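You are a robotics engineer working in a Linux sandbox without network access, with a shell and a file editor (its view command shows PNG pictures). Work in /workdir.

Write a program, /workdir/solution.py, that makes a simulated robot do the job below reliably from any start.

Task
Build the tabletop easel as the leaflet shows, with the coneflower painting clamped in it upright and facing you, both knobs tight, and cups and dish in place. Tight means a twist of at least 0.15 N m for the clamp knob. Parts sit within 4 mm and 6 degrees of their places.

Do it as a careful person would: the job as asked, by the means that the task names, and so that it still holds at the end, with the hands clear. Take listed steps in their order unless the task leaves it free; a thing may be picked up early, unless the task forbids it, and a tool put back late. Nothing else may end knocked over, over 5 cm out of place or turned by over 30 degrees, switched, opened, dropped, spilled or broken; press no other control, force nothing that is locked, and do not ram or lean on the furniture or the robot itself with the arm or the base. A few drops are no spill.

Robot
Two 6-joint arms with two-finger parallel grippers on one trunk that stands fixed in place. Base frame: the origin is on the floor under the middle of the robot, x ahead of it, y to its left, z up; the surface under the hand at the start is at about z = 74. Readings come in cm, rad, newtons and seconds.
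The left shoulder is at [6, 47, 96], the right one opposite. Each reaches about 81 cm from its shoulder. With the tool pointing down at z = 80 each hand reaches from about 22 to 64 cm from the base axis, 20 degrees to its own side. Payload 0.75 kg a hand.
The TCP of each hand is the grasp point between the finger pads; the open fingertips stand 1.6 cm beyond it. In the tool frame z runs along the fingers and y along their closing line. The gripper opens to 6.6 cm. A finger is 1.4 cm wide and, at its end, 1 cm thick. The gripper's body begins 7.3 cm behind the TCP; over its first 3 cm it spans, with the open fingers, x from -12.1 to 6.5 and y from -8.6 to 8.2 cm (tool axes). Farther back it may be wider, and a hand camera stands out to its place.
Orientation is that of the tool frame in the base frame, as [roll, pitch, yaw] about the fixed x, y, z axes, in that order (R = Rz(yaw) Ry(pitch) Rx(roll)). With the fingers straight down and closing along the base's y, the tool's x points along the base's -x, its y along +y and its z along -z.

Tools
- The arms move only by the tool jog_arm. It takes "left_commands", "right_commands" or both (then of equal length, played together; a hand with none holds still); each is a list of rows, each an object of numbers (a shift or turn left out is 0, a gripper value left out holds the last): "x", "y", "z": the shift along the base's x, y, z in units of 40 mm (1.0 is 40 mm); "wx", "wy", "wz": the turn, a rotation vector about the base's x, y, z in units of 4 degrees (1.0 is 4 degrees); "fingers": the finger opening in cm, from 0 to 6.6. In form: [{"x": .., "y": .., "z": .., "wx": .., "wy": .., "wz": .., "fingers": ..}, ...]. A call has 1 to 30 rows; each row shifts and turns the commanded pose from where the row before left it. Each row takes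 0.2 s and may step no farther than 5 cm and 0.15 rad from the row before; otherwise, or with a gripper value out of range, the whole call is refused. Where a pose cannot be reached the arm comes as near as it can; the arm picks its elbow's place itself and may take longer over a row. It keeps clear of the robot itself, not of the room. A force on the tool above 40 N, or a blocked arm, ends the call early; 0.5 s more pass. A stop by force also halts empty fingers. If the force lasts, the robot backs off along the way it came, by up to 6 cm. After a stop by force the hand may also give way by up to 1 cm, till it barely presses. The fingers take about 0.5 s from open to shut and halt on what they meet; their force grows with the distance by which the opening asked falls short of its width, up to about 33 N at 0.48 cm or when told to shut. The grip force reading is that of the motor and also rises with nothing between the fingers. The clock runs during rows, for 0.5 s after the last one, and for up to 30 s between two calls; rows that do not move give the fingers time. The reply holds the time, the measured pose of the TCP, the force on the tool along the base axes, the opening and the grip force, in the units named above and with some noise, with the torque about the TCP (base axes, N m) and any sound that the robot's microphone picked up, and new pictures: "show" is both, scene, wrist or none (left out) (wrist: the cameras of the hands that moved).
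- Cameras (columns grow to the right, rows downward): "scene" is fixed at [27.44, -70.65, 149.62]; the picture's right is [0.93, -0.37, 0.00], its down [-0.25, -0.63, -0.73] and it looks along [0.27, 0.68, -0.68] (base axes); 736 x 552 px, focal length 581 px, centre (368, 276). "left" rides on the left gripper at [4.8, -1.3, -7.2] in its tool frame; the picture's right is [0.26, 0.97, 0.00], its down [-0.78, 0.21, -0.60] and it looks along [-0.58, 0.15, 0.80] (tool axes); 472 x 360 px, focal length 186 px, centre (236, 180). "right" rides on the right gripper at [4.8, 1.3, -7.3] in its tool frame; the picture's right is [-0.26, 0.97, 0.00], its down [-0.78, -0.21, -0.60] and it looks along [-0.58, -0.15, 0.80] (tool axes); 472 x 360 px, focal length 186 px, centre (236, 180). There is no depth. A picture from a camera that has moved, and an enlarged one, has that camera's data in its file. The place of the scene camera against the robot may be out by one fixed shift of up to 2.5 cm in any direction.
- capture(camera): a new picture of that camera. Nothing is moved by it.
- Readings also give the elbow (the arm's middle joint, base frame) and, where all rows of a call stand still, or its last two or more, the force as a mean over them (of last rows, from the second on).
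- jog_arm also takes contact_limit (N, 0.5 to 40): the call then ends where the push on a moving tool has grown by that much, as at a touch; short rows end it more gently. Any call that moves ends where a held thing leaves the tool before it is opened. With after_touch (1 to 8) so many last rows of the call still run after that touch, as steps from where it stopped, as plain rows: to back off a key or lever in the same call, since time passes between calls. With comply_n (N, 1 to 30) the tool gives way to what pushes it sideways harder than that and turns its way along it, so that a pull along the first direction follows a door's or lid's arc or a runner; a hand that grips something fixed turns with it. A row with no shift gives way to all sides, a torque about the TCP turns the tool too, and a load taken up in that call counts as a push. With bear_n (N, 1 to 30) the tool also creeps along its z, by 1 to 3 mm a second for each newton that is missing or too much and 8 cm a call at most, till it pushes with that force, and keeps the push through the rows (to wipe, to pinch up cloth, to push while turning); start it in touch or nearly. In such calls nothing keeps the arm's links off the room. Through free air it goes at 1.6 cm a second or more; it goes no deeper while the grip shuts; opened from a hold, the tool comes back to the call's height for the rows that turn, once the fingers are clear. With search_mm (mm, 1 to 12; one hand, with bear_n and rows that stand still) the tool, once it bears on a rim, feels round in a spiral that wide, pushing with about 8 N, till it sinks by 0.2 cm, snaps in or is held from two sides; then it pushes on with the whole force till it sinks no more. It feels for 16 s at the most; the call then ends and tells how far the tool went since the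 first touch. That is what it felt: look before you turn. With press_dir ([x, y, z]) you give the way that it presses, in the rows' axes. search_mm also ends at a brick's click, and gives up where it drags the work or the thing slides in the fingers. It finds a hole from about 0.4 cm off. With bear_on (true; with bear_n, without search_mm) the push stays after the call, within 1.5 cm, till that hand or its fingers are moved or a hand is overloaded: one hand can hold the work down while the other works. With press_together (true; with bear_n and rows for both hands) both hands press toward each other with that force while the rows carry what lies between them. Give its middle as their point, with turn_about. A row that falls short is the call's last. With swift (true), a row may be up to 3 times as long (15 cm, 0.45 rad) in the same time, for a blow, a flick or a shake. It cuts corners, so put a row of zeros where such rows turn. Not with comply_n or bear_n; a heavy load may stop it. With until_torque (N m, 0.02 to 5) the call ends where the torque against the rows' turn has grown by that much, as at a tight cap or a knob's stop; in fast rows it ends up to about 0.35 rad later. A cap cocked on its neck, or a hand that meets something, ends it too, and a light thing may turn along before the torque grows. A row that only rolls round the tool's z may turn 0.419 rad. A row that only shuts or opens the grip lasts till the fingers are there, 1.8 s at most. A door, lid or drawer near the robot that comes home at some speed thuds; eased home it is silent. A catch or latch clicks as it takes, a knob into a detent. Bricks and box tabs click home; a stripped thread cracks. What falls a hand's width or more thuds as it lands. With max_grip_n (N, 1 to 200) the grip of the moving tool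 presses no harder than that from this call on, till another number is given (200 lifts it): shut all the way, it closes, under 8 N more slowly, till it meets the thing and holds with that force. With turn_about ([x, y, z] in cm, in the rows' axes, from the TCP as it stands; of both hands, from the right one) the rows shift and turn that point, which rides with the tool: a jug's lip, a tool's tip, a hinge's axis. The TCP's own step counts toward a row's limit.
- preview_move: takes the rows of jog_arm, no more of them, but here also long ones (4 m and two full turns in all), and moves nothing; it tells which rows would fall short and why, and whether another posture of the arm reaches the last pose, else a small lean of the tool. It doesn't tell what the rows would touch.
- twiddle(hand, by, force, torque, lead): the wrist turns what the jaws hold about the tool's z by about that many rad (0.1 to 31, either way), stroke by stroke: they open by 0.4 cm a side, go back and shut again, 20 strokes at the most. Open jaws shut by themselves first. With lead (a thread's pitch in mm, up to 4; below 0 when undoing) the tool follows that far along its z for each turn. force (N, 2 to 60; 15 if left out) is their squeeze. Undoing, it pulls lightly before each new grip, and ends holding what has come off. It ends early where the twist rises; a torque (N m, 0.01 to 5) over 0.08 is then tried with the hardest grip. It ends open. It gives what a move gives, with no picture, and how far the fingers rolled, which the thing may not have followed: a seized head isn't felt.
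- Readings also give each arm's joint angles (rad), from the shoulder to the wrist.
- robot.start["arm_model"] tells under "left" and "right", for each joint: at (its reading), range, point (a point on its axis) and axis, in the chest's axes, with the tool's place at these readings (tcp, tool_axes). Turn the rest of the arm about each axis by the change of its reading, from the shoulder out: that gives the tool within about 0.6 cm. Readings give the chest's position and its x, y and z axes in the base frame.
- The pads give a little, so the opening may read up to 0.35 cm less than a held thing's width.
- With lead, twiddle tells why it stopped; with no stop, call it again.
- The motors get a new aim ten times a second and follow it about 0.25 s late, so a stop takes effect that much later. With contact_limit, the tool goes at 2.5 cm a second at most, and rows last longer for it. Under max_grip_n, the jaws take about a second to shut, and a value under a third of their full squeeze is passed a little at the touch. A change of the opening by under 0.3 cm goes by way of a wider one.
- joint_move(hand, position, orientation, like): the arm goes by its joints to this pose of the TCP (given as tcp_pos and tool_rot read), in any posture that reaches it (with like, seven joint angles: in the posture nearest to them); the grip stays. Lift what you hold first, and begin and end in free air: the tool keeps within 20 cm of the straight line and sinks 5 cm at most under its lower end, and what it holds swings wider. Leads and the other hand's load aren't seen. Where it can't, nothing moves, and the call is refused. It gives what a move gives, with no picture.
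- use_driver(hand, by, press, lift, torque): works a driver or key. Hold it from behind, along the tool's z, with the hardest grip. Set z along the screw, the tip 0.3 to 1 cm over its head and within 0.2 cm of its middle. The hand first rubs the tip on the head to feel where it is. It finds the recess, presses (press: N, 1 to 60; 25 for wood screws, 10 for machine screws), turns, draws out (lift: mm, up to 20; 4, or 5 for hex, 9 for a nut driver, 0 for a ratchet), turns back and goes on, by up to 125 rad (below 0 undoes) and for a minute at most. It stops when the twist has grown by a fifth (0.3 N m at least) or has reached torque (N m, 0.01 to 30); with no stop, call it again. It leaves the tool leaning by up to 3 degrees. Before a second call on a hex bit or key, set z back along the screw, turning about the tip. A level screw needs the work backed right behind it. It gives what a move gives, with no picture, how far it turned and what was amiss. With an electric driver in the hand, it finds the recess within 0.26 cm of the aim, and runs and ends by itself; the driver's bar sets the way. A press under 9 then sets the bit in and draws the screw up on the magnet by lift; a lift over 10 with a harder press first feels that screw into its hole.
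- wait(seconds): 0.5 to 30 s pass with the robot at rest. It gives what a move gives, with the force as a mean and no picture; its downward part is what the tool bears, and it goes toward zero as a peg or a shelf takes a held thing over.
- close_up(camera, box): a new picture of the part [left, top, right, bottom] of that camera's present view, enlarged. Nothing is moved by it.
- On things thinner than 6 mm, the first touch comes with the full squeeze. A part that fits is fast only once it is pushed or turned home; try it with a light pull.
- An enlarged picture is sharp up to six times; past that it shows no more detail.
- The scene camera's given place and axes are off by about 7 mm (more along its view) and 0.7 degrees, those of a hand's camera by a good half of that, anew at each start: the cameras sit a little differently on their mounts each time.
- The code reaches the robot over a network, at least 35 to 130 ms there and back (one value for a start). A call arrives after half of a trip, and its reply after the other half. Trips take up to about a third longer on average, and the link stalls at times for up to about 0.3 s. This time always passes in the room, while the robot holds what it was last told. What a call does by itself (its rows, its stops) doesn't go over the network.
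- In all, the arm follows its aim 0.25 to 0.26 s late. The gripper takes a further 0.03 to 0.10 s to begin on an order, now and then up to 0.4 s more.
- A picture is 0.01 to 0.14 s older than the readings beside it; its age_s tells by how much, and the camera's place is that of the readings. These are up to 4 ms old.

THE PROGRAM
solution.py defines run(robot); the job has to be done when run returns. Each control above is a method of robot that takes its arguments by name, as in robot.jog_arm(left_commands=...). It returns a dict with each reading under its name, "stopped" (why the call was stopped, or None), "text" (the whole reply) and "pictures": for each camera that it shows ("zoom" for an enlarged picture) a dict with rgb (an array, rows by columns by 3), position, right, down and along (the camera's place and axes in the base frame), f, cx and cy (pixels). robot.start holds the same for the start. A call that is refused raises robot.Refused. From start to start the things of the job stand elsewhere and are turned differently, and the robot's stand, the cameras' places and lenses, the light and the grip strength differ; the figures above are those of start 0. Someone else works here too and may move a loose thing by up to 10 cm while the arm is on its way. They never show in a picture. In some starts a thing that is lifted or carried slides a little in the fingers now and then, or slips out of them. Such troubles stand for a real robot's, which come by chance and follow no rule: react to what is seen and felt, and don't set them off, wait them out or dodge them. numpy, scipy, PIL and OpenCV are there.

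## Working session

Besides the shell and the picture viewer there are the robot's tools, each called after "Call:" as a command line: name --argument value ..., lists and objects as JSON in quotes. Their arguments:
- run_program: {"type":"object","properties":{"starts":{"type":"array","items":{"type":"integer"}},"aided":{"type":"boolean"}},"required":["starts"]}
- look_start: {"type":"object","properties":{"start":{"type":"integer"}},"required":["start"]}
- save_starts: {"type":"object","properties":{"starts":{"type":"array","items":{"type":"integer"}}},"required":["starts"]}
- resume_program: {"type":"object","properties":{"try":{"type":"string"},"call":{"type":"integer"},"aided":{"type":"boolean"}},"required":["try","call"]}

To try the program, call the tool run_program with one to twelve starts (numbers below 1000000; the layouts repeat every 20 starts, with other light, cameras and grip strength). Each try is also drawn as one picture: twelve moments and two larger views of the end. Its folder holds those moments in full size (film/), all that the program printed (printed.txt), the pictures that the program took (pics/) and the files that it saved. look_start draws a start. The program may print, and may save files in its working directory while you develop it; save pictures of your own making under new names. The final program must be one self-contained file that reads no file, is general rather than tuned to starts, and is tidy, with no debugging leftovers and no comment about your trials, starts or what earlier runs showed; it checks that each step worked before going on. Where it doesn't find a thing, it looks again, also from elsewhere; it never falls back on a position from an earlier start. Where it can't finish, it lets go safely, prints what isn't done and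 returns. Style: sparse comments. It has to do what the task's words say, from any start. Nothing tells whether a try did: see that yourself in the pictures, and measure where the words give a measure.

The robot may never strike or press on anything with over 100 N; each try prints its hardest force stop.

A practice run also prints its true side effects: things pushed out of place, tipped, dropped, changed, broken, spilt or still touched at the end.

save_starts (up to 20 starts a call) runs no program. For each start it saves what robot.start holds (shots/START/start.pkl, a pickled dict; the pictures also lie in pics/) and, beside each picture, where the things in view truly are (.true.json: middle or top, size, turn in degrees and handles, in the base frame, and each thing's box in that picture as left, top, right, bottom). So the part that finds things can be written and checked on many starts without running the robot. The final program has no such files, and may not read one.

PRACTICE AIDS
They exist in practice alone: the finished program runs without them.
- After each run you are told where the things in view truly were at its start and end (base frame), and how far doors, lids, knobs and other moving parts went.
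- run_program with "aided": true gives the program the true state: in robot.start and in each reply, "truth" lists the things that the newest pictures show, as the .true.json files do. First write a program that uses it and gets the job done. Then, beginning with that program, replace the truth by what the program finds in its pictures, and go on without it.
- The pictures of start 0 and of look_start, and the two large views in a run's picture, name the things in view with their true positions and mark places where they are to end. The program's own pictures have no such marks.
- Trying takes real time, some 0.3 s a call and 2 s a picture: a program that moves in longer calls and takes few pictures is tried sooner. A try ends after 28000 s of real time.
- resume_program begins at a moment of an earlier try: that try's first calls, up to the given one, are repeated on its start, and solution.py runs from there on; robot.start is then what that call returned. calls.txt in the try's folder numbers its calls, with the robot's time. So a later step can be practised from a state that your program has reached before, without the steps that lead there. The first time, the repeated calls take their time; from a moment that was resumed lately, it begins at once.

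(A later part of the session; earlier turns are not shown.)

```bash
cd /workdir && cat src/a_geom.py src/b_parts.py
```

```text
"""Builds the tabletop easel. Lengths are in cm, poses are 4 x 4 matrices in a world tied to the board."""
import contextlib
import functools
import heapq
import itertools

import cv2
import numpy as np
from numpy.linalg import inv, norm
from scipy.sparse.csgraph import dijkstra
from scipy.spatial import ConvexHull
from scipy.spatial.transform import Rotation

X, Y, Z = np.eye(3)
EYE = np.eye(4)
DEG = np.pi / 180
RANDOM = np.random.default_rng(0)
cv2.setNumThreads(1)


class Mishap(Exception):
    """A step did not work out and has to be tried again."""


class Stuck(Exception):
    """The job cannot be finished."""


# ---------------------------------------------------------------- geometry

def first(row):
    return row[0]


def unit(v):
    return np.asarray(v, float) / (norm(v, axis=-1, keepdims=True) + 1e-12)


def skew(v):
    return np.cross(np.eye(3), np.asarray(v, float)[..., None, :])


def rot(vec):
    angle = norm(vec, axis=-1)[..., None, None]
    k = skew(vec) / (angle + 1e-12)
    return np.eye(3) + np.sin(angle) * k + (1 - np.cos(angle)) * k @ k


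def rotvec(R):
    return Rotation.from_matrix(R[:3, :3]).as_rotvec()


def pose(p=(0, 0, 0), R=np.eye(3)):
    T = np.zeros(np.broadcast_shapes(np.shape(p)[:-1], R.shape[:-2]) + (4, 4))
    T[..., :3, :3], T[..., :3, 3], T[..., 3, 3] = R, p, 1
    return T


def shift(x=0.0, y=0.0, z=0.0):
    return pose(np.stack(np.broadcast_arrays(x, y, z), -1))


def turn(axis, degrees, about=np.zeros(3)):
    R = rot(unit(axis) * np.asarray(degrees)[..., None] * DEG)
    return pose(about - R @ np.asarray(about, float), R)


def facing(z, y):
    """The rotation with this z axis and its y axis as near as can be to y."""
    z = unit(z)
    x = unit(np.cross(y, z))
    return np.stack(np.broadcast_arrays(x, np.cross(z, x), z), -1)


def nudge(six):
    return pose(six[..., :3], rot(six[..., 3:]))


def offset(T):
    return np.r_[T[:3, 3], rotvec(T)]


def apply(T, points):
    points = np.asarray(points, float)
    return points @ T[..., :3, :3].swapaxes(-1, -2) + (T[..., None, :3, 3] if points.ndim > 1 else T[..., :3, 3])


def adjoint(T):
    A = np.zeros((6, 6))
    A[:3, :3] = A[3:, 3:] = T[:3, :3]
    A[:3, 3:] = skew(T[:3, 3]) @ T[:3, :3]
    return A


def apart(A, B):
    """Distance and angle in degrees between two poses."""
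    cosine = (np.sum(A[..., :3, :3] * B[..., :3, :3], (-1, -2)) - 1) / 2
    return norm(A[..., :3, 3] - B[..., :3, 3], axis=-1), np.arccos(np.clip(cosine, -1, 1)) / DEG


def between(a, b):
    return np.arccos(np.clip(np.sum(unit(a) * unit(b), -1), -1, 1)) / DEG


def blend(A, B, t):
    return A @ nudge(offset(inv(A) @ B) * np.asarray(t)[..., None])


def swing(a, b):
    """The smallest rotation that takes direction a to direction b."""
    return rot(unit(np.cross(a, b) + 1e-9 * np.cross(a, (0.6, 0.8, 0.1))) * between(a, b)[..., None] * DEG)


def heading(T):
    return np.arctan2(T[1, 0] - T[0, 1], T[0, 0] + T[1, 1]) / DEG


def box(xs, ys, zs):
    return np.array(list(itertools.product(xs, ys, zs)), float)


def prism(outline, zs):
    return np.array([(x, y, z) for x, y in outline for z in zs], float)


def lathe(profile, x=0.0, y=0.0, sides=24):
    angles = np.arange(sides) * 2 * np.pi / sides
    grow = 2 / (1 + np.cos(np.pi / sides))
    return np.array([(x + grow * r * np.cos(a), y + grow * r * np.sin(a), z) for r, z in profile for a in angles])


def octagon(hx, hy, cut):
    return [(sx * x, sy * y) for sx in (-1, 1) for sy in (-1, 1) for x, y in ((hx, hy - cut), (hx - cut, hy))]


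class Convex:
    def __init__(self, corners):
        hull = ConvexHull(corners)
        self.corners = corners[hull.vertices]
        planes = hull.equations[np.unique(hull.equations.round(5) + 0.0, axis=0, return_index=True)[1]]
        self.n, self.d = planes[:, :3], planes[:, 3]
        self.centre, self.half = (corners.min(0) + corners.max(0)) / 2, np.ptp(corners, axis=0) / 2
        self.radius = norm(corners - self.centre, axis=1).max()
        self.round = self.half[0] if len(planes) > 12 and np.isclose(*self.half[:2]) else 0.0
        edges = {}
        for i, (face, others) in enumerate(zip(hull.simplices, hull.neighbors)):
            for k, j in enumerate(others):
                n1, n2 = hull.equations[i, :3], hull.equations[j, :3]
                if n1 @ n2 < 0.9999:
                    edges[tuple(sorted(np.delete(face, k)))] = n1, n2
        self.edges = [(corners[a], corners[b], *edges[a, b]) for a, b in sorted(edges)]

    def depth(self, points):
        """Negative inside; outside, no more than the true distance."""
        return (points @ self.n.T + self.d).max(-1)

    def distance(self, points):
        """From the box or the cylinder that holds this solid."""
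        out = np.abs(points - self.centre) - self.half + (self.round, self.round, 0)
        flat = np.hypot(*np.maximum(out[:, :2], 0).T) + np.minimum(out[:, :2].max(1), 0) - self.round
        return np.hypot(np.maximum(flat, 0), np.maximum(out[:, 2], 0)) + np.minimum(np.maximum(flat, out[:, 2]), 0)

    def span(self, eye, rays):
        """Where the rays eye + t * ray enter and leave."""
        rate = rays @ self.n.T
        t = -(self.n @ eye + self.d) / np.where(np.abs(rate) < 1e-9, 1e-9, rate)
        return np.where(rate <= -1e-9, t, -np.inf).max(1), np.where(rate > -1e-9, t, np.inf).min(1)

    def balls(self):
        """Rows of centre and radius that fill the solid, and its corners."""
        r = self.half.min()
        grid = box(*(np.linspace(r - h, h - r, int(np.ceil(2 * (h - r) / max(1.5 * r, 1.3))) + 1) for h in self.half))
        corners = box(*[(-1, 1)] * 3) * (self.half - np.array((0.3, 0.3, 0)) * self.round)
        return np.vstack([np.c_[grid + self.centre, np.full(len(grid), r)], np.c_[corners + self.centre, np.zeros(8)]])


class Shape:
    """Convex solids less convex holes, with points along the edges that a camera may see."""

    def __init__(self, solids, holes=(), step=0.15, blur=0.02, keep=None, rough=False):
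        self.blur, self.rough = blur, rough
        self.solids, self.holes = [Convex(c) for c in solids], [Convex(c) for c in holes]
        self.corners = np.vstack([s.corners for s in self.solids])
        self.centre = (self.corners.min(0) + self.corners.max(0)) / 2
        self.radius = norm(self.corners - self.centre, axis=1).max()
        if step:
            self.trace_edges(step, keep)

    def trace_edges(self, step, keep):
        rows = []
        for piece in self.solids + self.holes:
            for a, b, n1, n2 in piece.edges:
                soft = n1 @ n2 > 0.6
                if not (soft and piece in self.holes):
                    count = int(norm(b - a) / step + 0.437) or 1
                    points = a + np.outer((np.arange(count) + 0.5) / count, b - a)
                    rows.append(np.c_[points, np.tile(np.r_[unit(b - a), n1, n2, soft], (count, 1))])
        rows = np.vstack(rows)
        P, along, n1 = rows[:, :3], rows[:, 3:6], rows[:, 6:9]
        ring = np.arange(12) * np.pi / 6 + 0.13
        filled = np.mean([self.inside(P + 0.02 * (np.cos(a) * n1 + np.sin(a) * np.cross(along, n1))) for a in ring], 0)
        rows = rows[np.where(rows[:, 12] > 0, filled < 0.55, np.abs(filled - 0.5) > 0.1) & (filled > 0) & (filled < 1)]
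        rows = rows[keep(rows[:, :3])] if keep else rows
        self.P, self.along, self.n1, self.n2 = np.split(rows[:, :12], 4, axis=1)
        self.soft = rows[:, 12] > 0

    def balls(self):
        return np.vstack([s.balls() for s in self.solids])

    def inside(self, points):
        hit = np.any([s.depth(points) < 0 for s in self.solids], 0)
        for hole in self.holes:
            hit &= hole.depth(points) > 0
        return hit

    def hides(self, eye, points):
        """Which points lie behind this shape as seen from eye (all in the shape's frame)."""
        rays = points - eye
        length = norm(rays, axis=1)
        rays = rays / length[:, None]
        hidden = np.zeros(len(points), bool)
        for solid in self.solids:
            to = solid.centre - eye
            near = np.flatnonzero(~hidden & (to @ to - (rays @ to) ** 2 < solid.radius ** 2))
            if len(near):
                t0, t1 = solid.span(eye, rays[near])
                t0, t1 = np.maximum(t0, 0.3), np.minimum(t1, length[near] - 0.01)
                near, t0, t1 = near[t1 > t0], t0[t1 > t0], t1[t1 > t0]
                through = t1 - t0
                for hole in self.holes if len(near) else ():
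                    h0, h1 = hole.span(eye, rays[near])
                    through -= np.maximum(np.minimum(h1, t1) - np.maximum(h0, t0), 0)
                hidden[near] = through > 0.02
        return hidden


class Body:
    """A frame that may carry a shape and ride on a parent."""

    def __init__(self, name, shape=None, local=EYE, parent=None):
        self.name, self.shape, self.local, self.parent = name, shape, local, parent

    @property
    def T(self):
        return self.local if self.parent is None else self.parent.T @ self.local

    @property
    def centre(self):
        return apply(self.T, self.shape.centre)

    def chain(self):
        return [self] + (self.parent.chain() if self.parent else [])

    def basis(self):
        """The twists, in its own axes, of its uncertain coordinates."""
        return np.eye(6)

    def move(self, step):
        self.local = self.local @ nudge(step)


def clearance(centres, radii, bodies, cap=3.0):
    """For each set of balls, how near it comes to the bodies."""
    flat, radii = centres.reshape(-1, 3), np.broadcast_to(radii, centres.shape[:-1]).ravel()
    gaps = np.full(len(flat), cap)
    if len(flat):
        low, high = (flat - radii[:, None] - cap).T.copy(), (flat + radii[:, None] + cap).T.copy()
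        lowest, highest = low.min(1), high.max(1)
        for body in bodies:
            T = body.T
            corners = apply(T, body.shape.corners)
            a, b = corners.min(0), corners.max(0)
            if np.all(a < highest) and np.all(b > lowest):
                near = np.flatnonzero((low[2] < b[2]) & (high[1] > a[1]) & (low[1] < b[1]) & (high[0] > a[0])
                                      & (low[0] < b[0]) & (high[2] > a[2]))
                local = (flat[near] - T[:3, 3]) @ T[:3, :3]
                for solid in body.shape.solids if len(near) else ():
                    gaps[near] = np.minimum(gaps[near], solid.distance(local) - radii[near])
    return gaps.reshape(centres.shape[:-1]).min(-1)


def hidden(eye, points, bodies):
    covered, rays = np.zeros(len(points), bool), unit(points - eye)
    for body in bodies:
        T = body.T
        to = apply(T, body.shape.centre) - eye
        near = np.flatnonzero(~covered & (to @ to - np.maximum(rays @ to, 0) ** 2 < body.shape.radius ** 2))
        if len(near):
            covered[near] = body.shape.hides((eye - T[:3, 3]) @ T[:3, :3], (points[near] - T[:3, 3]) @ T[:3, :3])
    return covered


# ---------------------------------------------------------------- what is known how well

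def spread(cm, degrees):
    """A pose covariance from one or three figures each for shift and turn."""
    return np.diag(np.r_[np.broadcast_to(cm, 3), np.broadcast_to(degrees, 3) * DEG] ** 2)


class Belief:
    """The joint covariance of all uncertain bodies: the arms' errors, the cameras' mounts and the parts."""

    def __init__(self):
        self.slots, self.P = {}, np.zeros((0, 0))

    def forget(self, body, cov, frame=None):
        if body not in self.slots:
            self.slots[body] = slice(len(self.P), len(self.P) + len(cov))
            self.P = np.pad(self.P, (0, len(cov)))
        self.P[self.slots[body]] = self.P[:, self.slots[body]] = 0
        self.loosen(body, cov, frame)

    def loosen(self, body, cov, frame=None):
        """Adds cov, given in the body's own axes or in those of a frame."""
        if frame is not None:
            to_body = adjoint(inv(body.T) @ frame)
            cov = to_body @ cov @ to_body.T
        self.P[self.slots[body], self.slots[body]] += cov

    def rates(self, body, other, frame):
        """How the body moves against the other, as a twist in frame, with each coordinate."""
        rates, back = np.zeros((6, len(self.P))), inv(frame)
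        mine, theirs = body.chain(), other.chain() if other else []
        for link in set(mine) ^ set(theirs):
            if link in self.slots:
                rates[:, self.slots[link]] = (1 if link in mine else -1) * adjoint(back @ link.T) @ link.basis()
        return rates

    def attach(self, body, parent):
        """Lets the body ride on another parent from now on."""
        change = np.eye(len(self.P))
        change[self.slots[body]] = self.rates(body, parent, body.T)
        self.P = change @ self.P @ change.T
        body.local, body.parent = (body.T if parent is None else inv(parent.T) @ body.T), parent

    def reframe(self, body, T):
        """Takes another frame in the body, at T in the present one."""
        change = np.eye(len(self.P))
        change[self.slots[body], self.slots[body]] = adjoint(inv(T))
        self.P, body.local = change @ self.P @ change.T, body.local @ T

    def move(self, step):
        for body, slot in self.slots.items():
            if step[slot].any():
                body.move(step[slot])

    def save(self):
        return self.P.copy(), [(body, dict(vars(body))) for body in self.slots]

    def restore(self, saved):
        self.P = saved[0].copy()
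        for body, state in saved[1]:
            vars(body).update(state)


# ---------------------------------------------------------------- the kit and the gripper
# Each part has x towards the easel's back, y to its left and z up, as it sits in the finished easel.

TABLE_Z, BOARD_Z = 74.0, 75.1
PLATE, SPAN, LEAN = 1.75, 5.5, 12.0
SOCKET, SHAFT, SHOULDER, STUD, PEG_HOLE = 3.65, 23.3, 23.55, 25.4, 6.5
FRAME = shift(2.19, 0, 2.24) @ turn(Y, LEAN)
SIDES = (1, -1)


def socket_block(y):
    top = apply(FRAME, box((-1.49, 1.49), (y - 1.785, y + 1.785), (SOCKET,)))
    return np.vstack([top, top - np.outer(top[:, 2] - PLATE, FRAME[:3, 2] / FRAME[2, 2])])


def bar(xs, zs, half=8.8):
    return box(xs, (-half, half), zs)


def slots():
    return [box((-0.77, 0.77), (s * SPAN - 1.07, s * SPAN + 1.07), (0, 1.6)) for s in SIDES]


RESTS = ([box((-9.5, -2.5), (y - 0.39, y + 0.39), (0, 1.4)) for y in (28.72, 36.72)]
         + [box((x - 0.39, x + 0.39), (13.4, 21.4), (0, 0.8)) for x in (-10, 5)]
         + [box((-3.9, -1.72), (y - 0.39, y + 0.39), (0, 1.2)) for y in (-16, -31)]
         + [box((11.7, 13.5), (s * 3.5 - 0.9, s * 3.5 + 0.9), (0, 2.2)) for s in SIDES])
SHAPES = {
    'board': Shape([box((-16.5, 16.5), (-42, 42), (TABLE_Z - BOARD_Z, 0))], step=0.4, blur=0.2),
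    'rests': Shape(RESTS, [lathe([(0.33, 0.5), (0.33, 2.2)], 12.6, s * 3.5) for s in SIDES], blur=0.05),
    'leaflet': Shape([box((0, 0.3), (-21, 21), (0, 29.7))], step=0.5, blur=0.2),
    'base': Shape([box((-9.65, 9.65), (-10.5, 10.5), (0, PLATE))] + [socket_block(s * SPAN) for s in SIDES],
                  [apply(FRAME @ shift(y=s * SPAN), bar((-0.72, 0.72), (0, SOCKET), 1.02)) for s in SIDES]
                  + [lathe([(2.19, PLATE - 0.7), (2.19, PLATE)], -6.365, s * 7.21) for s in SIDES]
                  + [bar((-8.65, -4.08), (PLATE - 0.7, PLATE), 3.39)]),
    'upright': Shape([np.vstack([bar((-0.69, 0.69), (0, SHAFT), 0.99), bar((-0.48, 0.48), (SHOULDER,), 0.78)]),
                      lathe([(0.285, SHOULDER), (0.285, STUD)], sides=12)],
                     [apply(shift(z=PEG_HOLE) @ turn(Y, 90), lathe([(0.33, -0.7), (0.33, 0.7)], sides=16))], step=0.1),
    'peg': Shape([lathe([(0.62, 0), (0.7, 0.08), (0.7, 1.42), (0.62, 1.5)]),
                  lathe([(0.17, -2), (0.285, -1.82), (0.285, 0)], sides=16)], step=0.06),
    'ledge': Shape([bar((-3.6, 1.5), (0, 1.6)), bar((-3.6, -3.15), (1.6, 2.28)), bar((-1.9, -1.45), (1.6, 2.28))], slots()),
    'painting': Shape([bar((-0.2, 0.2), (0, 11), 8)]),
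    'clamp': Shape([bar((-1.9, 1.5), (0, 1.6)), bar((-1.9, -1.45), (-0.7, 0))], slots()),
    'rail': Shape([bar((-1.2, 1.2), (0, 1.2), 7.5)], [lathe([(0.39, 0), (0.39, 1.2)], 0, s * SPAN, 16) for s in SIDES]),
    'knob': Shape([lathe([(1.25, 0.42), (1.34, 0.52), (1.34, 1.5), (1.25, 1.6)]), lathe([(0.75, 0), (0.75, 0.42)])],
                  [lathe([(0.32, 0), (0.32, 1.6)], sides=16)], step=0.1, blur=0.055, rough=True),
    'cup': Shape([lathe([(1.9, 0), (2.1, 0.2), (2.1, 3.6)])], [lathe([(1.95, 0.3), (1.95, 3.6)])], blur=0.05),
    'dish': Shape([np.vstack([prism(octagon(2.2, 3.3, 0.3), (0.15, 1.62)), prism(octagon(2.07, 3.17, 0.26), (0, 1.75))])],
                  [box((-1.9, 1.9), (-3, 3), (0.3, 1.75))], blur=0.07,
                  keep=lambda P: (np.abs(P[:, :2]) > (2, 3.1)).any(1) ^ (P[:, 2] > 1.74)),
}


def tip_shape(side):
    """The edges of a finger that the hand's own camera sees."""
    wedge = np.vstack([box((-0.21, 0.815), (0.02, 0.08), (1.56,)), box((-2.51, 2.07), (0.636, 3.13), (-5,))])
    window = np.vstack([box((0.173,), (0.188, 0.932), (-0.265,)), box((-1.5, 1.136), (0.633, 3.133), (-5,))])

    def telling(P):
        inner = side * P[:, 1] < 0.04 + 0.094 * (1.56 - P[:, 2])
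        near = P[:, 0] > 0.77 + 0.191 * (1.56 - P[:, 2])
        return (P[:, 2] > np.where(P[:, 0] < 0.17, -4.6, np.where(inner, -3.2, -2))) & (inner | near)

    return Shape([wedge * (1, side, 1)], [window * (1, side, 1)], step=0.08, keep=telling)


def finger_section(back):
    return box((-max(0.7, 0.25 + 0.36 * back), 0.7 + 0.22 * back + 0.9 * (back > 6)),
               (0.08 * min(back, 6.5) * (back > 2), np.clip(0.1 + 0.47 * back, 1, 3.2)), (1.6 - back,))


def gripper_shape(side):
    return Shape([box((-2.3, 2.3), (-7, 7), (-10, -7.5)), box((-2, 2), (-8.3, 8.3), (-10.3, -9)),
                  box((-3.1, 3.1), (-3.9, 3.9), (-17, -7.8)), box((-12.1, -3), (-2.3, 2.3), (-14, -7.6)),
                  box((3, 6.5), (-2.7 * side, 0.1 * side), (-10, -7.4)), box((-2.7, 2.7), (-2.7, 2.7), (-23, -17))], step=None)


PAD = np.array((0, 0, 1.0))
CUTS = (0, 0.9, 1.9, 2.9, 4, 5.6, 7.2)
TIPS = {s: tip_shape(s) for s in SIDES}
FINGERS = {s: Shape([np.vstack([finger_section(a), finger_section(b)]) * (1, s, 1) for a, b in zip(CUTS, CUTS[1:])], step=None)
           for s in SIDES}
FINGER_BALLS = np.array([(*corner, 0) for back in CUTS for corner in finger_section(back)]
                        + [(*finger_section(b).mean(0), 0.2 * b) for b in (1.1, 2, 3.2, 4.7, 6.4)])
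WRIST_BALLS = np.array([(0, 0, -20, 4.6)])
FOREARM_BALLS = np.array([(x, 0, 0, 4.8) for x in range(2, 30, 5)])
UPPER_ARM = Shape([box((-3, 7), (-4, 4), (0, 33))], step=None)
FOREARM = Shape([box((-3, 17), (-4.3, 4.3), (-3, 3)), box((17, 32), (-3.4, 3.4), (-2.8, 2.8))], step=None)
MOUNTS = {1: nudge(np.array((4.8, -1.3, -7.33, -0.5445, -0.4177, 1.2643))),
          -1: nudge(np.array((4.8, 1.3, -7.33, -0.4497, -0.5806, 1.759)))}
TRUNK = Shape([box((-30, 18), (-62, 62), (0, 84.5)), box((-30, -4), (-32, 32), (84, 160))], step=None)
TABLE = Shape([box((-20.7, 46), (-70, 70), (-9, TABLE_Z - BOARD_Z))], step=None)
ROOM = Shape([box((-60, 46), (72, 90), (-9, 90)), box((26, 46), (-70, 70), (44, 90))], step=None)
```

```bash
cd /workdir && cat src/e_arm.py && cat src/x_run.py
```

```text
# ---------------------------------------------------------------- the arms

AXES = (Z, Y, Y, X, Y, X)
LINKS = (EYE, EYE, shift(5.955, 0, 30) @ turn(Y, -90), shift(30), EYE, EYE)
FLANGE = shift(19.97) @ turn(Y, 90)
PLAY = np.array([1.5, 12.5, 6.5, 2.5, 3.5, 2.0]) * 1e-3
GIVE = np.array([0, 2.6, 2.0, 9.0, 8.0, 0]) * 1e-3
WANDER = np.array([0.9, 0.9, 1.0, 1.5, 1.5, 1.2]) * 1e-3
PACE = np.array([3.0, 3.0, 2.5, 1.0, 1.2, 0.8])
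OPEN = 6.6


def spin(axis, angles):
    i, j = (np.argmax(axis) + 1) % 3, (np.argmax(axis) + 2) % 3
    T = np.tile(EYE, np.shape(angles) + (1, 1))
    T[..., i, i] = T[..., j, j] = np.cos(angles)
    T[..., j, i], T[..., i, j] = np.sin(angles), -np.sin(angles)
    return T


def joint_frames(q):
    """The frames of the six joints and of the tool, from the shoulder."""
    frames = [EYE]
    for j in range(6):
        frames.append(frames[-1] @ LINKS[j] @ spin(AXES[j], q[..., j]))
    return frames[1:] + [frames[-1] @ FLANGE]


def joint_angles(T):
    """Both wrist postures that put the tool at T, from the shoulder; NaN where it is out of reach."""
    wrist, upper = T[..., :3, 3] - 19.97 * T[..., :3, 2], np.hypot(5.955, 30)
    cosine = (np.sum(wrist ** 2, -1) - upper ** 2 - 900) / (60 * upper)
    bend = np.arccos(np.where(np.abs(cosine) < 1, cosine, np.nan))
    yaw, kink = np.arctan2(wrist[..., 1], wrist[..., 0]), np.arctan2(5.955, 30)
    lift = (np.arctan2(norm(wrist[..., :2], axis=-1), wrist[..., 2]) - kink
            - np.arctan2(30 * np.sin(bend), upper + 30 * cosine))
    M = (spin(Z, yaw) @ spin(Y, lift + bend + kink - np.pi / 2)).swapaxes(-1, -2) @ T @ spin(Y, -np.pi / 2)
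    pitch = np.arccos(np.clip(M[..., 0, 0], -1, 1))
    return np.stack([np.stack([yaw, lift, bend + kink, np.arctan2(s * M[..., 1, 0], -s * M[..., 2, 0]), s * pitch,
                               np.arctan2(s * M[..., 0, 1], s * M[..., 0, 2])], -1) for s in (1, -1)], -2)


def leeway(q):
    """How far the joints are from their limits."""
    bracket = np.maximum(-np.cos(q[..., 5]) * np.sign(q[..., 4]), 0)
    return np.nan_to_num(np.min([2.2 - np.abs(q[..., 0]), 1.24 - np.abs(q[..., 1]), q[..., 2] - 0.36, 2.75 - q[..., 2],
                                 3.0 - np.abs(q[..., 3]), 3.0 - np.abs(q[..., 5]), q[..., 4] + 1.8,
                                 2.1 - 0.45 * bracket - np.abs(q[..., 4])], 0), nan=-1)


def sag(q):
    """By how much each joint comes to rest short of its aim under the arm's weight."""
    frames = joint_frames(q)
    weights = ((1, apply(frames[1], (2, 0, 20)), 0.078), (2, apply(frames[2], (13, 0, 0)), 0.074),
               (5, apply(frames[6], (-1, 0, -11)), 0.088))
    moments = [sum(w * np.cross(p - frames[j][..., :3, 3], Z) for link, p, w in weights if link >= j) for j in range(6)]
    return GIVE * np.stack([np.sum(moments[j] * (frames[j][..., :3, :3] @ AXES[j]), -1) for j in range(6)], -1)


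def joint_twists(frames):
    back = inv(frames[6])
    return np.array([adjoint(back @ f)[:, 3:] @ axis for f, axis in zip(frames, AXES)]).T


def as_rows(aims):
    T = joint_frames(np.array(aims))[6]
    steps = [np.r_[(b - a)[:3, 3] / 4, rotvec(b @ inv(a)) / DEG / 4] for a, b in zip(T, T[1:])]
    shares = [int(max(norm(step[:3]) / 1.2, norm(step[3:]) / 2.1)) + 1 for step in steps]
    return [dict(zip(('x', 'y', 'z', 'wx', 'wy', 'wz'), map(float, step / n))) for step, n in zip(steps, shares) for _ in range(n)]


class Hand(Body):
    """The tool's frame: the joints' readings with a fixed and a wandering error for each."""

    def __init__(self, name, shape, shoulder):
        super().__init__(name, shape, parent=shoulder)
        self.q, self.trim = np.zeros(6), np.zeros(12)

    @property
    def error(self):
        return self.trim[:6] + self.trim[6:]

    def basis(self):
        return self.twists

    def move(self, step):
        self.trim = self.trim + step
        self.frames = joint_frames(self.q + self.error)
        self.local, self.twists = self.frames[6], np.tile(joint_twists(self.frames), 2)


class Arm:
    def __init__(self, robot, belief, side, trunk):
        self.robot, self.belief, self.side, self.name = robot, belief, side, 'left' if side > 0 else 'right'
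        self.signs = np.array([-side, 1, 1, -side, 1, -side])
        self.root = shift(6, 47 * side, 96)
        self.shoulder = Body('shoulder', local=self.root, parent=trunk)
        self.hand = Hand(self.name + ' hand', gripper_shape(side), self.shoulder)
        self.camera = Body(self.name + ' camera', local=MOUNTS[side], parent=self.hand)
        self.tips = [Body('finger', TIPS[s], parent=self.hand) for s in SIDES]
        self.fingers = [Body('finger', FINGERS[s], parent=self.hand) for s in SIDES]
        self.links = [Body('link', shape, parent=self.shoulder) for shape in (UPPER_ARM, FOREARM)]
        self.body_balls = np.vstack([self.hand.shape.balls() + (0, 0, 0, 0.5), WRIST_BALLS])
        belief.forget(self.shoulder, spread(0.3, 0.3))
        belief.forget(self.hand, np.diag(np.r_[np.array([0.7, 0.7, 0.7, 2.5, 2.5, 2.5]) * DEG, WANDER] ** 2))
        belief.forget(self.camera, spread(0.3, 0.45))
        self.read(robot.start)
        self.held, self.home, self.target, self.aim = None, None, None, self.q + sag(self.q)

    @property
    def q(self):
        return self.hand.q

    @property
    def T(self):
        return self.hand.T

    @property
    def origin(self):
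        """Where the next path begins: while the arm presses on something, where it is trying to get to."""
        return self.q if self.target is None else self.target

    @property
    def bodies(self):
        return [self.hand] + self.fingers + self.links

    def bodies_at(self, q, gap=OPEN):
        frames = [self.shoulder.T @ f for f in joint_frames(q + self.hand.error)]
        poses = [frames[6]] + [frames[6] @ shift(y=s * gap / 2) for s in SIDES] + frames[1:3]
        return [Body(body.name, body.shape, T) for body, T in zip(self.bodies, poses)]

    def read(self, reply):
        q = np.delete(reply[self.name + '_joint angles'], 2) * self.signs
        tool = pose(reply[self.name + '_tcp_pos'], Rotation.from_euler('xyz', reply[self.name + '_tool_rot']).as_matrix())
        frames, weight = joint_frames(q), np.array([0.07, 0.07, 0.07, 1, 1, 1])
        J = joint_twists(frames) * weight[:, None]
        q = q + np.linalg.solve(J.T @ J + np.eye(6), J.T @ (weight * offset(inv(self.root @ frames[6]) @ tool)))
        self.gap, self.force = reply[self.name + '_finger_gap'], np.array(reply[self.name + '_force'])
        self.torque, self.time = np.array(reply[self.name + '_wrist_torque']), reply['time_s']
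        kept = np.r_[np.ones(6), np.full(6, np.exp(-norm(q - self.q) / 0.15))]
        slot, P = self.belief.slots[self.hand], self.belief.P
        P[slot] *= kept[:, None]
        P[:, slot] *= kept
        P[slot, slot] += np.diag((1 - kept ** 2) * np.r_[WANDER, WANDER] ** 2)
        self.hand.q = q
        self.hand.move((kept - 1) * self.hand.trim)
        for s, tip, finger in zip(SIDES, self.tips, self.fingers):
            tip.local = finger.local = shift(y=s * self.gap / 2)
        self.links[0].local, self.links[1].local = self.hand.frames[1:3]

    def fk(self, q):
        return self.shoulder.T @ joint_frames(q + self.hand.error)[6]

    def ik(self, T):
        return joint_angles(inv(self.shoulder.T) @ T) - self.hand.error

    def hand_balls(self, gap):
        """Balls round the hand, in the tool's frame."""
        gap = np.asarray(gap, float)[..., None, None]
        fingers = [FINGER_BALLS * (1, s, 1, 1) + gap * (0, s / 2, 0, 0) for s in SIDES]
        return np.concatenate(fingers + [self.body_balls + 0 * gap], -2)

    def room(self, q, gap, bodies, load=None):
        """How near the arm comes to the bodies at each q; load is a held part's balls in the tool's frame."""
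        frames = [self.shoulder.T @ f for f in joint_frames(q + self.hand.error)]
        groups = [(frames[6], self.hand_balls(gap)), (frames[2], FOREARM_BALLS)] + ([] if load is None else [(frames[6], load)])
        centres = np.concatenate([apply(T, balls[..., :3]) for T, balls in groups], -2)
        radii = np.concatenate([np.broadcast_to(balls[..., 3], T.shape[:-2] + balls.shape[-2:-1]) for T, balls in groups], -1)
        elbow = clearance(apply(frames[1], 30 * Z)[..., None, :], 5.5, [body for body in bodies if body.shape is ROOM])
        return np.minimum(clearance(centres, radii, bodies), elbow)

    def load(self):
        if self.held:
            balls = self.held.shape.balls()
            return np.c_[apply(self.held.local, balls[:, :3]), balls[:, 3]]

    def reach(self, tracks, gap, bodies, least=0.0):
        """For tracks of hand poses (N, W, 4, 4): the cost of each, infinite where it won't do, and its joint angles."""
        q = self.ik(tracks)
        spare = np.minimum(leeway(q), np.abs(q[..., 4]) - 0.12).min(1)
        jump = np.abs(np.diff(q, axis=1, prepend=q[:, :1])).max((1, 3))
        cost = np.where((spare > 0.03) & (jump < 1.0), 0.12 / np.maximum(spare, 0.03) + jump + 1.5 * (q[:, 0, :, 4] < 0)
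                        + 0.1 * np.abs(q[:, 0, :, 3]) ** 2 + 0.03 * np.abs(q[:, 0, :, 5]) ** 2, np.inf)
        q, cost = q[np.arange(len(q)), :, cost.argmin(1)], cost.min(1)
        gap, room = np.broadcast_to(gap, cost.shape), np.full(len(cost), 3.0)
        for w in range(q.shape[1]):
            ok = np.isfinite(cost) & (room > least)
            room[ok] = np.minimum(room[ok], self.room(q[ok, w], gap[ok], bodies))
        return np.where(room > least, cost + 0.25 / (np.maximum(room - least, 0) + 0.15), np.inf), q

    def route(self, goal, bodies):
        """A path to the joint angles goal that keeps clear of the bodies, by a lazily checked road map."""
        load, ends = self.load(), np.array([self.q, goal])
        near = np.minimum(self.room(ends, self.gap, bodies, load) - 0.1, 1.5)
        up = self.held.local[:3, 2] if self.held and self.held.name in ('cup', 'dish') else None
        level = 0 if up is None else min((self.fk(ends)[:, 2, :3] @ up).min() - 0.05, 0.8)
        bent = 0.1 if ends[:, 4].min() > 0.1 else -np.inf

        def free(q):
            away = norm((q[:, None] - ends) * PACE, axis=-1)
            ok = (leeway(q) > min(0, leeway(ends).min() - 0.01)) & (q[:, 4] > bent)
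            ok &= up is None or self.fk(q)[:, 2, :3] @ up > level
            ok[ok] = self.room(q[ok], self.gap, bodies, load) > np.minimum((near + 1.5 * away).min(1), 1.5)[ok]
            return ok

        def passable(a, b):
            q = np.linspace(a, b, int(norm((b - a) * PACE) / 0.08) + 2)
            return free(q[::5]).all() and free(q).all()

        if passable(*ends):
            return [goal]
        for noise in (0.25, 0.5, 0.9, 0.35, 0.7, 1.2):
            T = self.fk(ends)[:, None]
            lifted = self.ik(np.concatenate([shift(z=np.array([4, 9, 16])) @ T, T @ shift(z=np.array([-4, -9, -14]))], 1))
            mixed = ends[0] + np.clip(RANDOM.uniform(-0.2, 1.2, (500, 1)), 0, 1) * (ends[1] - ends[0])
            mixed += RANDOM.normal(size=(500, 6)) * noise * (0.6, 0.7, 0.7, 1, 1, 1) - (0, 0.8 * noise, 0, 0, 0, 0)
            nodes = np.vstack([lifted.reshape(-1, 6), mixed[:160 if up is None else 500]])
            nodes = np.vstack([ends, nodes[free(nodes)][:140]])
            lengths = norm((nodes[:, None] - nodes) * PACE, axis=-1)
            lengths, checked = lengths + 0.25 * lengths ** 1.5 + 0.6, set()
            lengths[0, 1] = lengths[1, 0] = 0
            for _ in range(150):
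                before, path = dijkstra(lengths, indices=0, return_predecessors=True)[1], [1]
                while path[0] > 0:
                    path.insert(0, before[path[0]])
                if path[0] < 0:
                    break
                for a, b in zip(path, path[1:]):
                    if (a, b) not in checked and not passable(nodes[a], nodes[b]):
                        lengths[a, b] = lengths[b, a] = 0
                        break
                    checked.add((a, b))
                else:
                    return list(nodes[path[1:]])
        raise Mishap('no clear way for the %s arm' % self.name)

    def line(self, poses, whole=True):
        """Joint angles along straight lines of the hand through these poses, or as far as the arm can follow them."""
        path = [self.origin]
        for T in np.reshape(poses, (-1, 4, 4)):
            here = self.fk(path[-1])
            count = int(max(apart(here, T)[0], apart(here, T)[1] / 4)) + 1
            for q in self.ik(blend(here, T, np.arange(1, count + 1) / count)):
                q = q[np.argmin(np.nan_to_num(norm(q - path[-1], axis=1), nan=9))]
                if leeway(q) < -0.05 or np.abs(q - path[-1]).max() > 0.6:
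                    if whole:
                        raise Mishap('the %s arm cannot follow a line' % self.name)
                    return path
                path.append(q)
        return path[1:]

    def aims(self, path, step):
        """Aims for the joints, row by row, that lead them along the path by their sag and friction."""
        knots = np.array([self.origin] + list(path))
        fine = np.vstack([np.linspace(a, b, int(np.abs(b - a).max() / 0.02) + 1, endpoint=False)
                          for a, b in zip(knots, knots[1:])] + [knots[-1]])
        T = joint_frames(fine)[6]
        cm, degrees = apart(T[1:], T[:-1])
        run = np.r_[0, np.cumsum(np.max([cm, degrees / 2.2, np.abs(np.diff(fine, axis=0)).max(1) * 20], 0) + 1e-6)]
        ramp = np.minimum(np.arange(1, 600) * 0.34, 1) * step
        count = next(n for n in range(1, 600) if np.minimum(ramp[:n], ramp[n - 1::-1]).sum() >= run[-1])
        marks = np.r_[0, 0, np.cumsum(np.minimum(ramp[:count], ramp[count - 1::-1]))]
        q = np.stack([np.interp(marks * run[-1] / marks[-1], run, column) for column in fine.T], 1)
        lead = self.aim - sag(self.origin) - self.origin
        excess = lead - np.clip(lead, -PLAY, PLAY)
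        leads = [lead - excess + np.clip(0.35 * excess, -0.002, 0.002)]
        for moving in np.diff(q[1:], axis=0)[np.r_[0, 0:count]]:
            leads.append(np.where(np.abs(moving) > 1e-5, np.sign(moving) * PLAY, np.clip(leads[-1], -PLAY, PLAY)))
        return q + sag(q) + leads

    def send(self, rows, **options):
        reply = self.robot.jog_arm(**{self.name + '_commands': rows}, **options)
        for arm in self.pair:
            arm.read(reply)
        if reply['stopped']:
            self.aim, self.target = self.q, None
            raise Mishap(reply['stopped'])
        return reply

    def drive(self, aims, fingers=None, target=None, **limits):
        """Plays the aims, of which the first is the present one."""
        rows, self.aim, self.target = as_rows(aims) + [{}], aims[-1], target
        if fingers is not None:
            rows[0]['fingers'] = float(np.clip(fingers, 0, OPEN))
        for part in np.array_split(rows, (len(rows) + 29) // 30):
            self.send(list(part), **limits)

    def follow(self, path, step=3.2, fingers=None, pressing=False, **limits):
        self.drive(self.aims(path, step), fingers, path[-1] if pressing else None, **limits)

    def settle(self, T, within=0.08, point=np.zeros(3), free=np.zeros(3), tries=6):
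        """Brings a point of the tool to its place for the pose T, any error along the direction free counting less."""
        for _ in range(tries):
            error = apply(self.T, point) - apply(T, point)
            if norm(error - 0.7 * free * (free @ error)) < within and apart(self.T, T)[1] < 8 * within:
                break
            q = self.line(T)[-1]
            aims = self.aims([np.where(np.abs(q - self.q) * PACE > 0.0012, q, self.q)], 1.5)
            # The controller passes over small changes of aim; a brief roll makes it take up the last one.
            self.drive(np.vstack([aims[:-1], aims[-1] - np.copysign((0, 0, 0, 0, 0, 0.02), aims[-1] - self.q), aims[-1]]))

    def slide(self, poses, step=1.5, **options):
        self.follow(self.line(poses), step, **options)

    def touch_down(self, T):
        """Sets the fingertips down on what is under them at T, and leaves them bearing on it."""
        self.settle(shift(z=0.5) @ T, 0.15, PAD)
        self.slide(shift(z=-0.3) @ T, 0.7, pressing=True)
        log('   touch down',(self.T - T)[:3,3],self.force) #DEV

    def draw_back(self, cm=5.0, first_step=EYE):
        """Draws the hand back along its fingers, after a first step in the world's axes."""
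        self.target = None
        self.follow(self.line(first_step @ self.T @ shift(z=np.array((0, -cm))), False), 1.5)

    def twist(self, T):
        """The torque on the tool about the z axis of T, in N m."""
        return (self.torque + np.cross((self.T - T)[:3, 3] / 100, self.force)) @ T[:3, 2]

    def grip(self, gap, force=None):
        self.send([{'fingers': float(np.clip(gap, 0, OPEN))}], **({'max_grip_n': force} if force else {}))


def run(robot):
    builder = Builder(robot)
    try:
        amiss = builder.build()
    except Stuck as trouble:
        print('Stopped because %s. Not done:' % trouble, ', '.join(step[0] for step in builder.steps_left()) or 'the last check')
    else:
        print('All parts were put in, but these do not look right: ' + ', '.join(amiss) if amiss else 'The easel is built.')
    builder.withdraw()
```

```bash
cd /workdir && cat src/f_bench.py
```

```text
# ---------------------------------------------------------------- the bench and looking at it

class Part(Body):
    def __init__(self, name):
        super().__init__(name, SHAPES[name])
        self.found = self.placed = self.level = False
        self.side = 0

    @property
    def held(self):
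        return isinstance(self.parent, Hand)

    @property
    def corners(self):
        return apply(self.T, self.shape.corners)


class Bench:
    def __init__(self, robot):
        self.robot, self.belief = robot, Belief()
        self.trunk = Body('trunk', TRUNK)
        self.arms = [Arm(robot, self.belief, side, self.trunk) for side in SIDES]
        for arm, other in zip(self.arms, self.arms[::-1]):
            arm.pair, arm.other = self.arms, other
        self.camera = Body('scene camera', local=stated_pose(robot.start['pictures']['scene']), parent=self.trunk)
        self.belief.forget(self.trunk, spread((2.5, 2.5, 0.5), (0.2, 0.2, 1.2)))
        self.belief.forget(self.camera, spread(1.5, 0.8))
        self.board = Body('board', SHAPES['board'], shift(47, 0, BOARD_Z))
        self.rests = Body('rests', SHAPES['rests'], parent=self.board)
        self.leaflet = Body('leaflet', SHAPES['leaflet'], shift(23, 35, TABLE_Z - BOARD_Z) @ turn(Y, 27), self.board)
        self.table, room = Body('table', TABLE, parent=self.board), Body('room', ROOM, parent=self.board)
        self.fixed = [self.board, self.rests, self.leaflet, self.table, room, self.trunk]
        self.kit = [Part(name) for name in KIT]
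        self.base = self.kit[0]
        for body in [self.leaflet] + self.kit:
            self.belief.forget(body, spread(0, 0))

    @property
    def parts(self):
        return [p for p in self.kit if p.found]

    def blockers(self):
        return self.fixed[:3] + self.parts

    def obstacles(self, arm, without=()):
        return self.fixed + arm.other.bodies + [p for p in self.parts if p is not arm.held and p not in without]

    def travel(self, arm, q, fingers=None):
        for _ in range(4):
            arm.follow(arm.route(q, self.obstacles(arm)), fingers=None if arm.held else fingers)
            cm, degrees = apart(arm.T, arm.fk(q))
            if np.abs(arm.q - q).max() < 0.08 or cm < 1.5 and degrees < 5 and np.abs(arm.q - q).max() < 0.4:
                return
        raise Mishap('the %s arm did not get to its place' % arm.name)

    def park(self, arm):
        """Draws the arm back to where it is least in the scene camera's way."""
        if arm.home is None:
            homes = np.array([(yaw * arm.side, *fold) for yaw in (0, 0.3, 0.7, 1.2, 1.6)
                              for fold in ((-1.0, 2.15, 0, 1.3, 0), (-1.1, 2.5, 0, 0.5, 0), (-0.45, 0.9, 0, 0.6, 0))])
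            points = apply(self.board.T, box(np.arange(-20, 25, 4), np.arange(-46, 50, 4), (1, 20)))
            covered = [hidden(self.camera.T[:3, 3], points, arm.bodies_at(q)).mean() for q in homes]
            cost = covered + 0.0003 * np.arange(len(homes)) + (arm.room(homes, OPEN, self.fixed) < 2.9)
            arm.home = homes[np.argmin(cost)]
        if apart(arm.T, arm.fk(arm.home))[0] > 3 or norm(arm.q - arm.home) > 0.8:
            self.travel(arm, arm.home)

    def screens(self, arm=None):
        return arm.fingers + arm.other.bodies if arm else self.arms[0].bodies + self.arms[1].bodies

    def pixels(self, arm, points):
        """Where the points lie in the whole picture of a hand's camera or the scene's, as shares of its size."""
        whole, camera = self.robot.start['pictures'][arm.name if arm else 'scene'], arm.camera if arm else self.camera
        local = apply(inv(camera.T), points)
        return whole['f'] * local[:, :2] / np.maximum(local[:, 2:], 0.1) / whole['rgb'].shape[1::-1] + 0.5

    def shows(self, arm, points, without=()):
        """The share of the points that a hand's camera or the scene's can see."""
        eye = (arm.camera if arm else self.camera).T[:3, 3]
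        covered = hidden(eye, points, self.screens(arm) + [b for b in self.blockers() if b not in without])
        return np.mean(~covered & np.all(np.abs(self.pixels(arm, points) - 0.5) < 0.48, 1))

    def snap(self, arm=None, points=None, most=5.5):
        """A view from a hand's camera or else the scene's, enlarged round the points if there are any."""
        if points is None:
            return self.crop(arm)
        uv = np.clip(self.pixels(arm, points), 0, 1)
        return self.crop(arm, (uv.min(0) + uv.max(0)) / 2, max(np.ptp(uv, axis=0).max() * 1.15, 1 / most))

    def crop(self, arm, middle=None, share=1.0):
        name = arm.name if arm else 'scene'
        if share < 0.85:
            corner, size = np.clip(middle - share / 2, 0, 1 - share), self.robot.start['pictures'][name]['rgb'].shape[1::-1]
            reply = self.robot.close_up(camera=name, box=[int(v) for v in np.r_[corner * size, (corner + share) * size]])
        else:
            reply = self.robot.capture(camera=name)
        return View(reply['pictures']['zoom' if share < 0.85 else name], arm.camera if arm else self.camera, self.screens(arm))

    def tiles(self):
        """Enlarged scene views that cover the table."""
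        uv = self.pixels(None, apply(self.board.T, box(np.arange(-20, 29, 4), np.arange(-48, 53, 4), (-1, 3))))
        uv, views = uv[np.all((uv > 0) & (uv < 1), 1)], []
        middles = box(*[np.linspace(0.2, 0.8, 13)] * 2, (0,))[:, :2]
        while len(uv):
            inside = np.abs(uv - middles[:, None]).max(2) < 0.2001
            best = np.argmax(inside.sum(1) * inside[:, np.argmax(norm(uv - uv.mean(0), axis=1))])
            views.append(self.crop(None, middles[best], 0.43))
            uv = uv[~inside[best]]
        return views

    def fit(self, views, bodies, least=0.45):
        return fit(self.belief, views, bodies, self.blockers(), least)[0] >= least

    def borne_out(self, views, part):
        """How well the views bear out the part's pose."""
        match = matches(views, part, self.blockers())
        return match.mean() if len(match) > 20 else 0.0

    def belied(self, views, part, least):
        """Whether the views should show much of the part, and don't."""
        match = matches(views, part, self.blockers())
        return len(match) > max(20, 0.45 * len(matches(views, part, []))) and match.mean() < least

    def orient(self, view, without=()):
        """Places a view's camera by all that lies still in it."""
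        return self.fit([view], [self.board, self.rests] + [p for p in self.parts if p not in without and not p.held], 0.35)

    def unsettle(self, part, cm):
        """Allows for the part having stirred by about that much."""
        half, middle = np.ptp(part.shape.corners, axis=0) / 2, part.T @ pose(part.shape.centre)
        if part.held:
            self.belief.loosen(part, spread((cm, 0.1 * cm, cm), (3 * cm, 12 * cm, 2 * cm)), part.parent.T @ pose(PAD))
        elif part.level:
            self.belief.loosen(part, spread((cm, cm, 0.003), (0.01, 0.01, cm / part.shape.radius / DEG)), pose(part.centre))
        else:
            self.belief.loosen(part, spread(0.7 * cm, cm / np.sqrt(half @ half - half ** 2) / DEG), middle)

    def vantage(self, arm, points, distance, way=-Z, leeway_degrees=35):
        """Joint angles from which a hand's camera sees the points from about that distance along that way."""
        points = np.reshape(points, (-1, 3))
        sights = unit(unit(way) + RANDOM.normal(size=(700, 3)) * leeway_degrees * DEG / 2)
        ranges = distance * RANDOM.uniform(0.85, 1.25, 700)
        R = rot(sights * RANDOM.uniform(-np.pi, np.pi, (700, 1))) @ swing(unit((0, -0.3, 1)), sights)
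        cameras = pose(points.mean(0) - sights * ranges[:, None], R)
        bodies = self.obstacles(arm)
        cost, q = arm.reach((cameras @ inv(arm.camera.local))[:, None], OPEN, bodies, 2.0)
        cost += 0.25 * norm((q[:, 0] - arm.q) * PACE, axis=1) + (between(sights, way) / leeway_degrees) ** 2
        best = [i for i in np.argsort(np.nan_to_num(cost, nan=np.inf))[:25] if np.isfinite(cost[i])]
        if not best:
            raise Mishap('the %s hand has no place to look from' % arm.name)
        return q[min(best, key=lambda i: cost[i] + 4 * hidden(cameras[i, :3, 3], points, bodies).mean()), 0]

    def find_board(self):
        view = self.snap()
        outlines = [Outline(view, body, [self.board], 8) for body in (self.board, self.rests)]
        shifts = box(np.arange(-14, 14.1, 0.7), np.arange(-20, 20.1, 0.7), (0,))
        score = sum(weight * view.edge_score(view.project(apply(o.body.T, o.body.shape.P[o.index]) + shifts[:, None]),
                                             o.normal, 2).mean(1) for o, weight in zip(outlines, (1, 0.3)))
        self.board.local = pose(shifts[np.argmax(score)]) @ self.board.local
        if not self.orient(view):
            raise Mishap('the board was not found')
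        self.belief.loosen(self.leaflet, spread((3, 4, 0.05), (0.1, 0.7, 4)), pose(self.leaflet.T[:3, 3]))
        found = any(self.fit([view], [self.leaflet], 0.55) for _ in range(4))
        self.leaflet.local = shift(-1.5 if found else -4) @ self.leaflet.local
        self.belief.forget(self.leaflet, spread(0, 0))

    def ground(self):
        return Ground([self.board, self.rests, self.table] + [p for p in self.parts if p is self.base and p.placed])

    def adopt(self, part, poses, views):
        """Fits the part from each of these poses, then turned over and laid level, and keeps what is borne out best."""
        before, results = self.belief.save(), [(0, 0, None, 0, None)]

        def weigh(T, favour, level=False):
            part.local, part.parent, part.found, part.level = T, None, True, level
            self.belief.forget(part, spread(0.04, 0.3))
            self.unsettle(part, 0.25)
            self.fit(views, [part], 0.3)
            match = matches(views, part, self.blockers())
            log('   ',part.name,'%.2f'%favour,len(match),'%.2f %.0f'%(np.sum(match)/(len(match)+1e-9),np.sum(match-.45)),part.T[2,:3].round(2),part.centre.round(1)) #DEV
            if len(match) > 12:
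                results.append((favour * np.sum(match - 0.45), match.mean(), part.T, favour, self.belief.save()))
            self.belief.restore(before)

        for T, favour in poses:
            weigh(T, favour)
        _, share, T, favour, _ = max(results, key=first)
        for flip in FLIPS.get(part.name, ()) if share > 0.45 else ():
            weigh(T @ flip, favour * (0.8 if (T @ flip)[2, :3] @ UPS[part.name][0] < -0.5 else 1))
        for _, share, T, favour, _ in sorted(results, key=first)[-2:]:
            level = self.ground().level(part.name, T) if share > 0.45 else None
            if level is not None:
                weigh(level, 1.25 * favour, True)
        _, share, _, _, best = max(results, key=first)
        if share > 0.58:
            self.belief.restore(best)
        return share > 0.58

    def seek(self, parts, views, last=None):
        """Looks for these parts in the views: everywhere, or round the pose in which one was last known."""
        search = Search(views, self.board, self.leaflet, self.ground(), [p for p in self.parts if p is not self.base or not p.placed])
        for part in parts:
            for _ in range(2):
                poses, scores = search.candidates(part.name, None if last is None else apply(last, part.shape.centre), 14)
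                likely = [(T, s) for T, s in zip(poses, scores) if s > max(0.65 * scores[0], 0.12)]
                if self.adopt(part, likely + ([] if last is None else [(last, max(scores[0], 0.12))]), views):
                    search.known.append(part)
                    sight = unit(part.centre - views[0].camera.T[:3, 3])
                    self.belief.loosen(part, spread((0, 0, 0.05 if part.level else 0.35), 0), pose(part.centre, swing(Z, sight)))
                    break

    def survey(self):
        """Checks that the loose parts lie where they were thought to, and finds those that don't."""
        for arm in self.arms:
            self.park(arm)
        views = self.tiles()
        for view in views:
            self.orient(view)
        for part in self.parts:
            if part.parent is None and not part.placed:
                self.unsettle(part, 0.1)
                self.fit(views, [part], 0.55)
                part.found = not self.belied(views, part, 0.55)
        self.seek([p for p in self.kit if not p.found], views)

    def hunt(self):
        """Looks for the missing parts again, from new places."""
        self.survey()
        for arm in self.arms:
            for place in RANDOM.permutation(box((-10, 2, 15), (3, 24, 44), (0,)))[:, :2]:
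                if len(self.parts) < len(self.kit) and not arm.held:
                    with contextlib.suppress(Mishap):
                        self.scan(arm, [place], 26)
            self.park(arm)

    def scan(self, arm, places, distance=34):
        """Looks at these places on the board with a hand's camera, for the parts that are still missing too."""
        for x, y in places:
            self.travel(arm, self.vantage(arm, apply(self.board.T, (x, y * arm.side, 0)), distance), OPEN)
            view = self.snap(arm)
            if self.orient(view) and len(self.parts) < len(self.kit):
                self.seek([p for p in self.kit if not p.found], [view])

    def gauge_camera(self, arm):
        """Finds how the hand's camera sits, from the fingers at two openings."""
        for gap in (2.0, OPEN):
            arm.grip(gap)
            arm.send([{}])
            view = self.snap(arm)
            view.screens = arm.tips
            fit(self.belief, [view], arm.tips, [])

    def get_bearings(self):
        for arm in self.arms:
            self.park(arm)
        self.find_board()
        for arm in self.arms:
            arm.home = None
        self.survey()
        for arm in self.arms:
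            self.gauge_camera(arm)
            self.scan(arm, ((-8, 8), (14, 10), (12, 32), (-8, 30)))
            self.park(arm)
        if len(self.parts) < len(self.kit):
            self.hunt()
```

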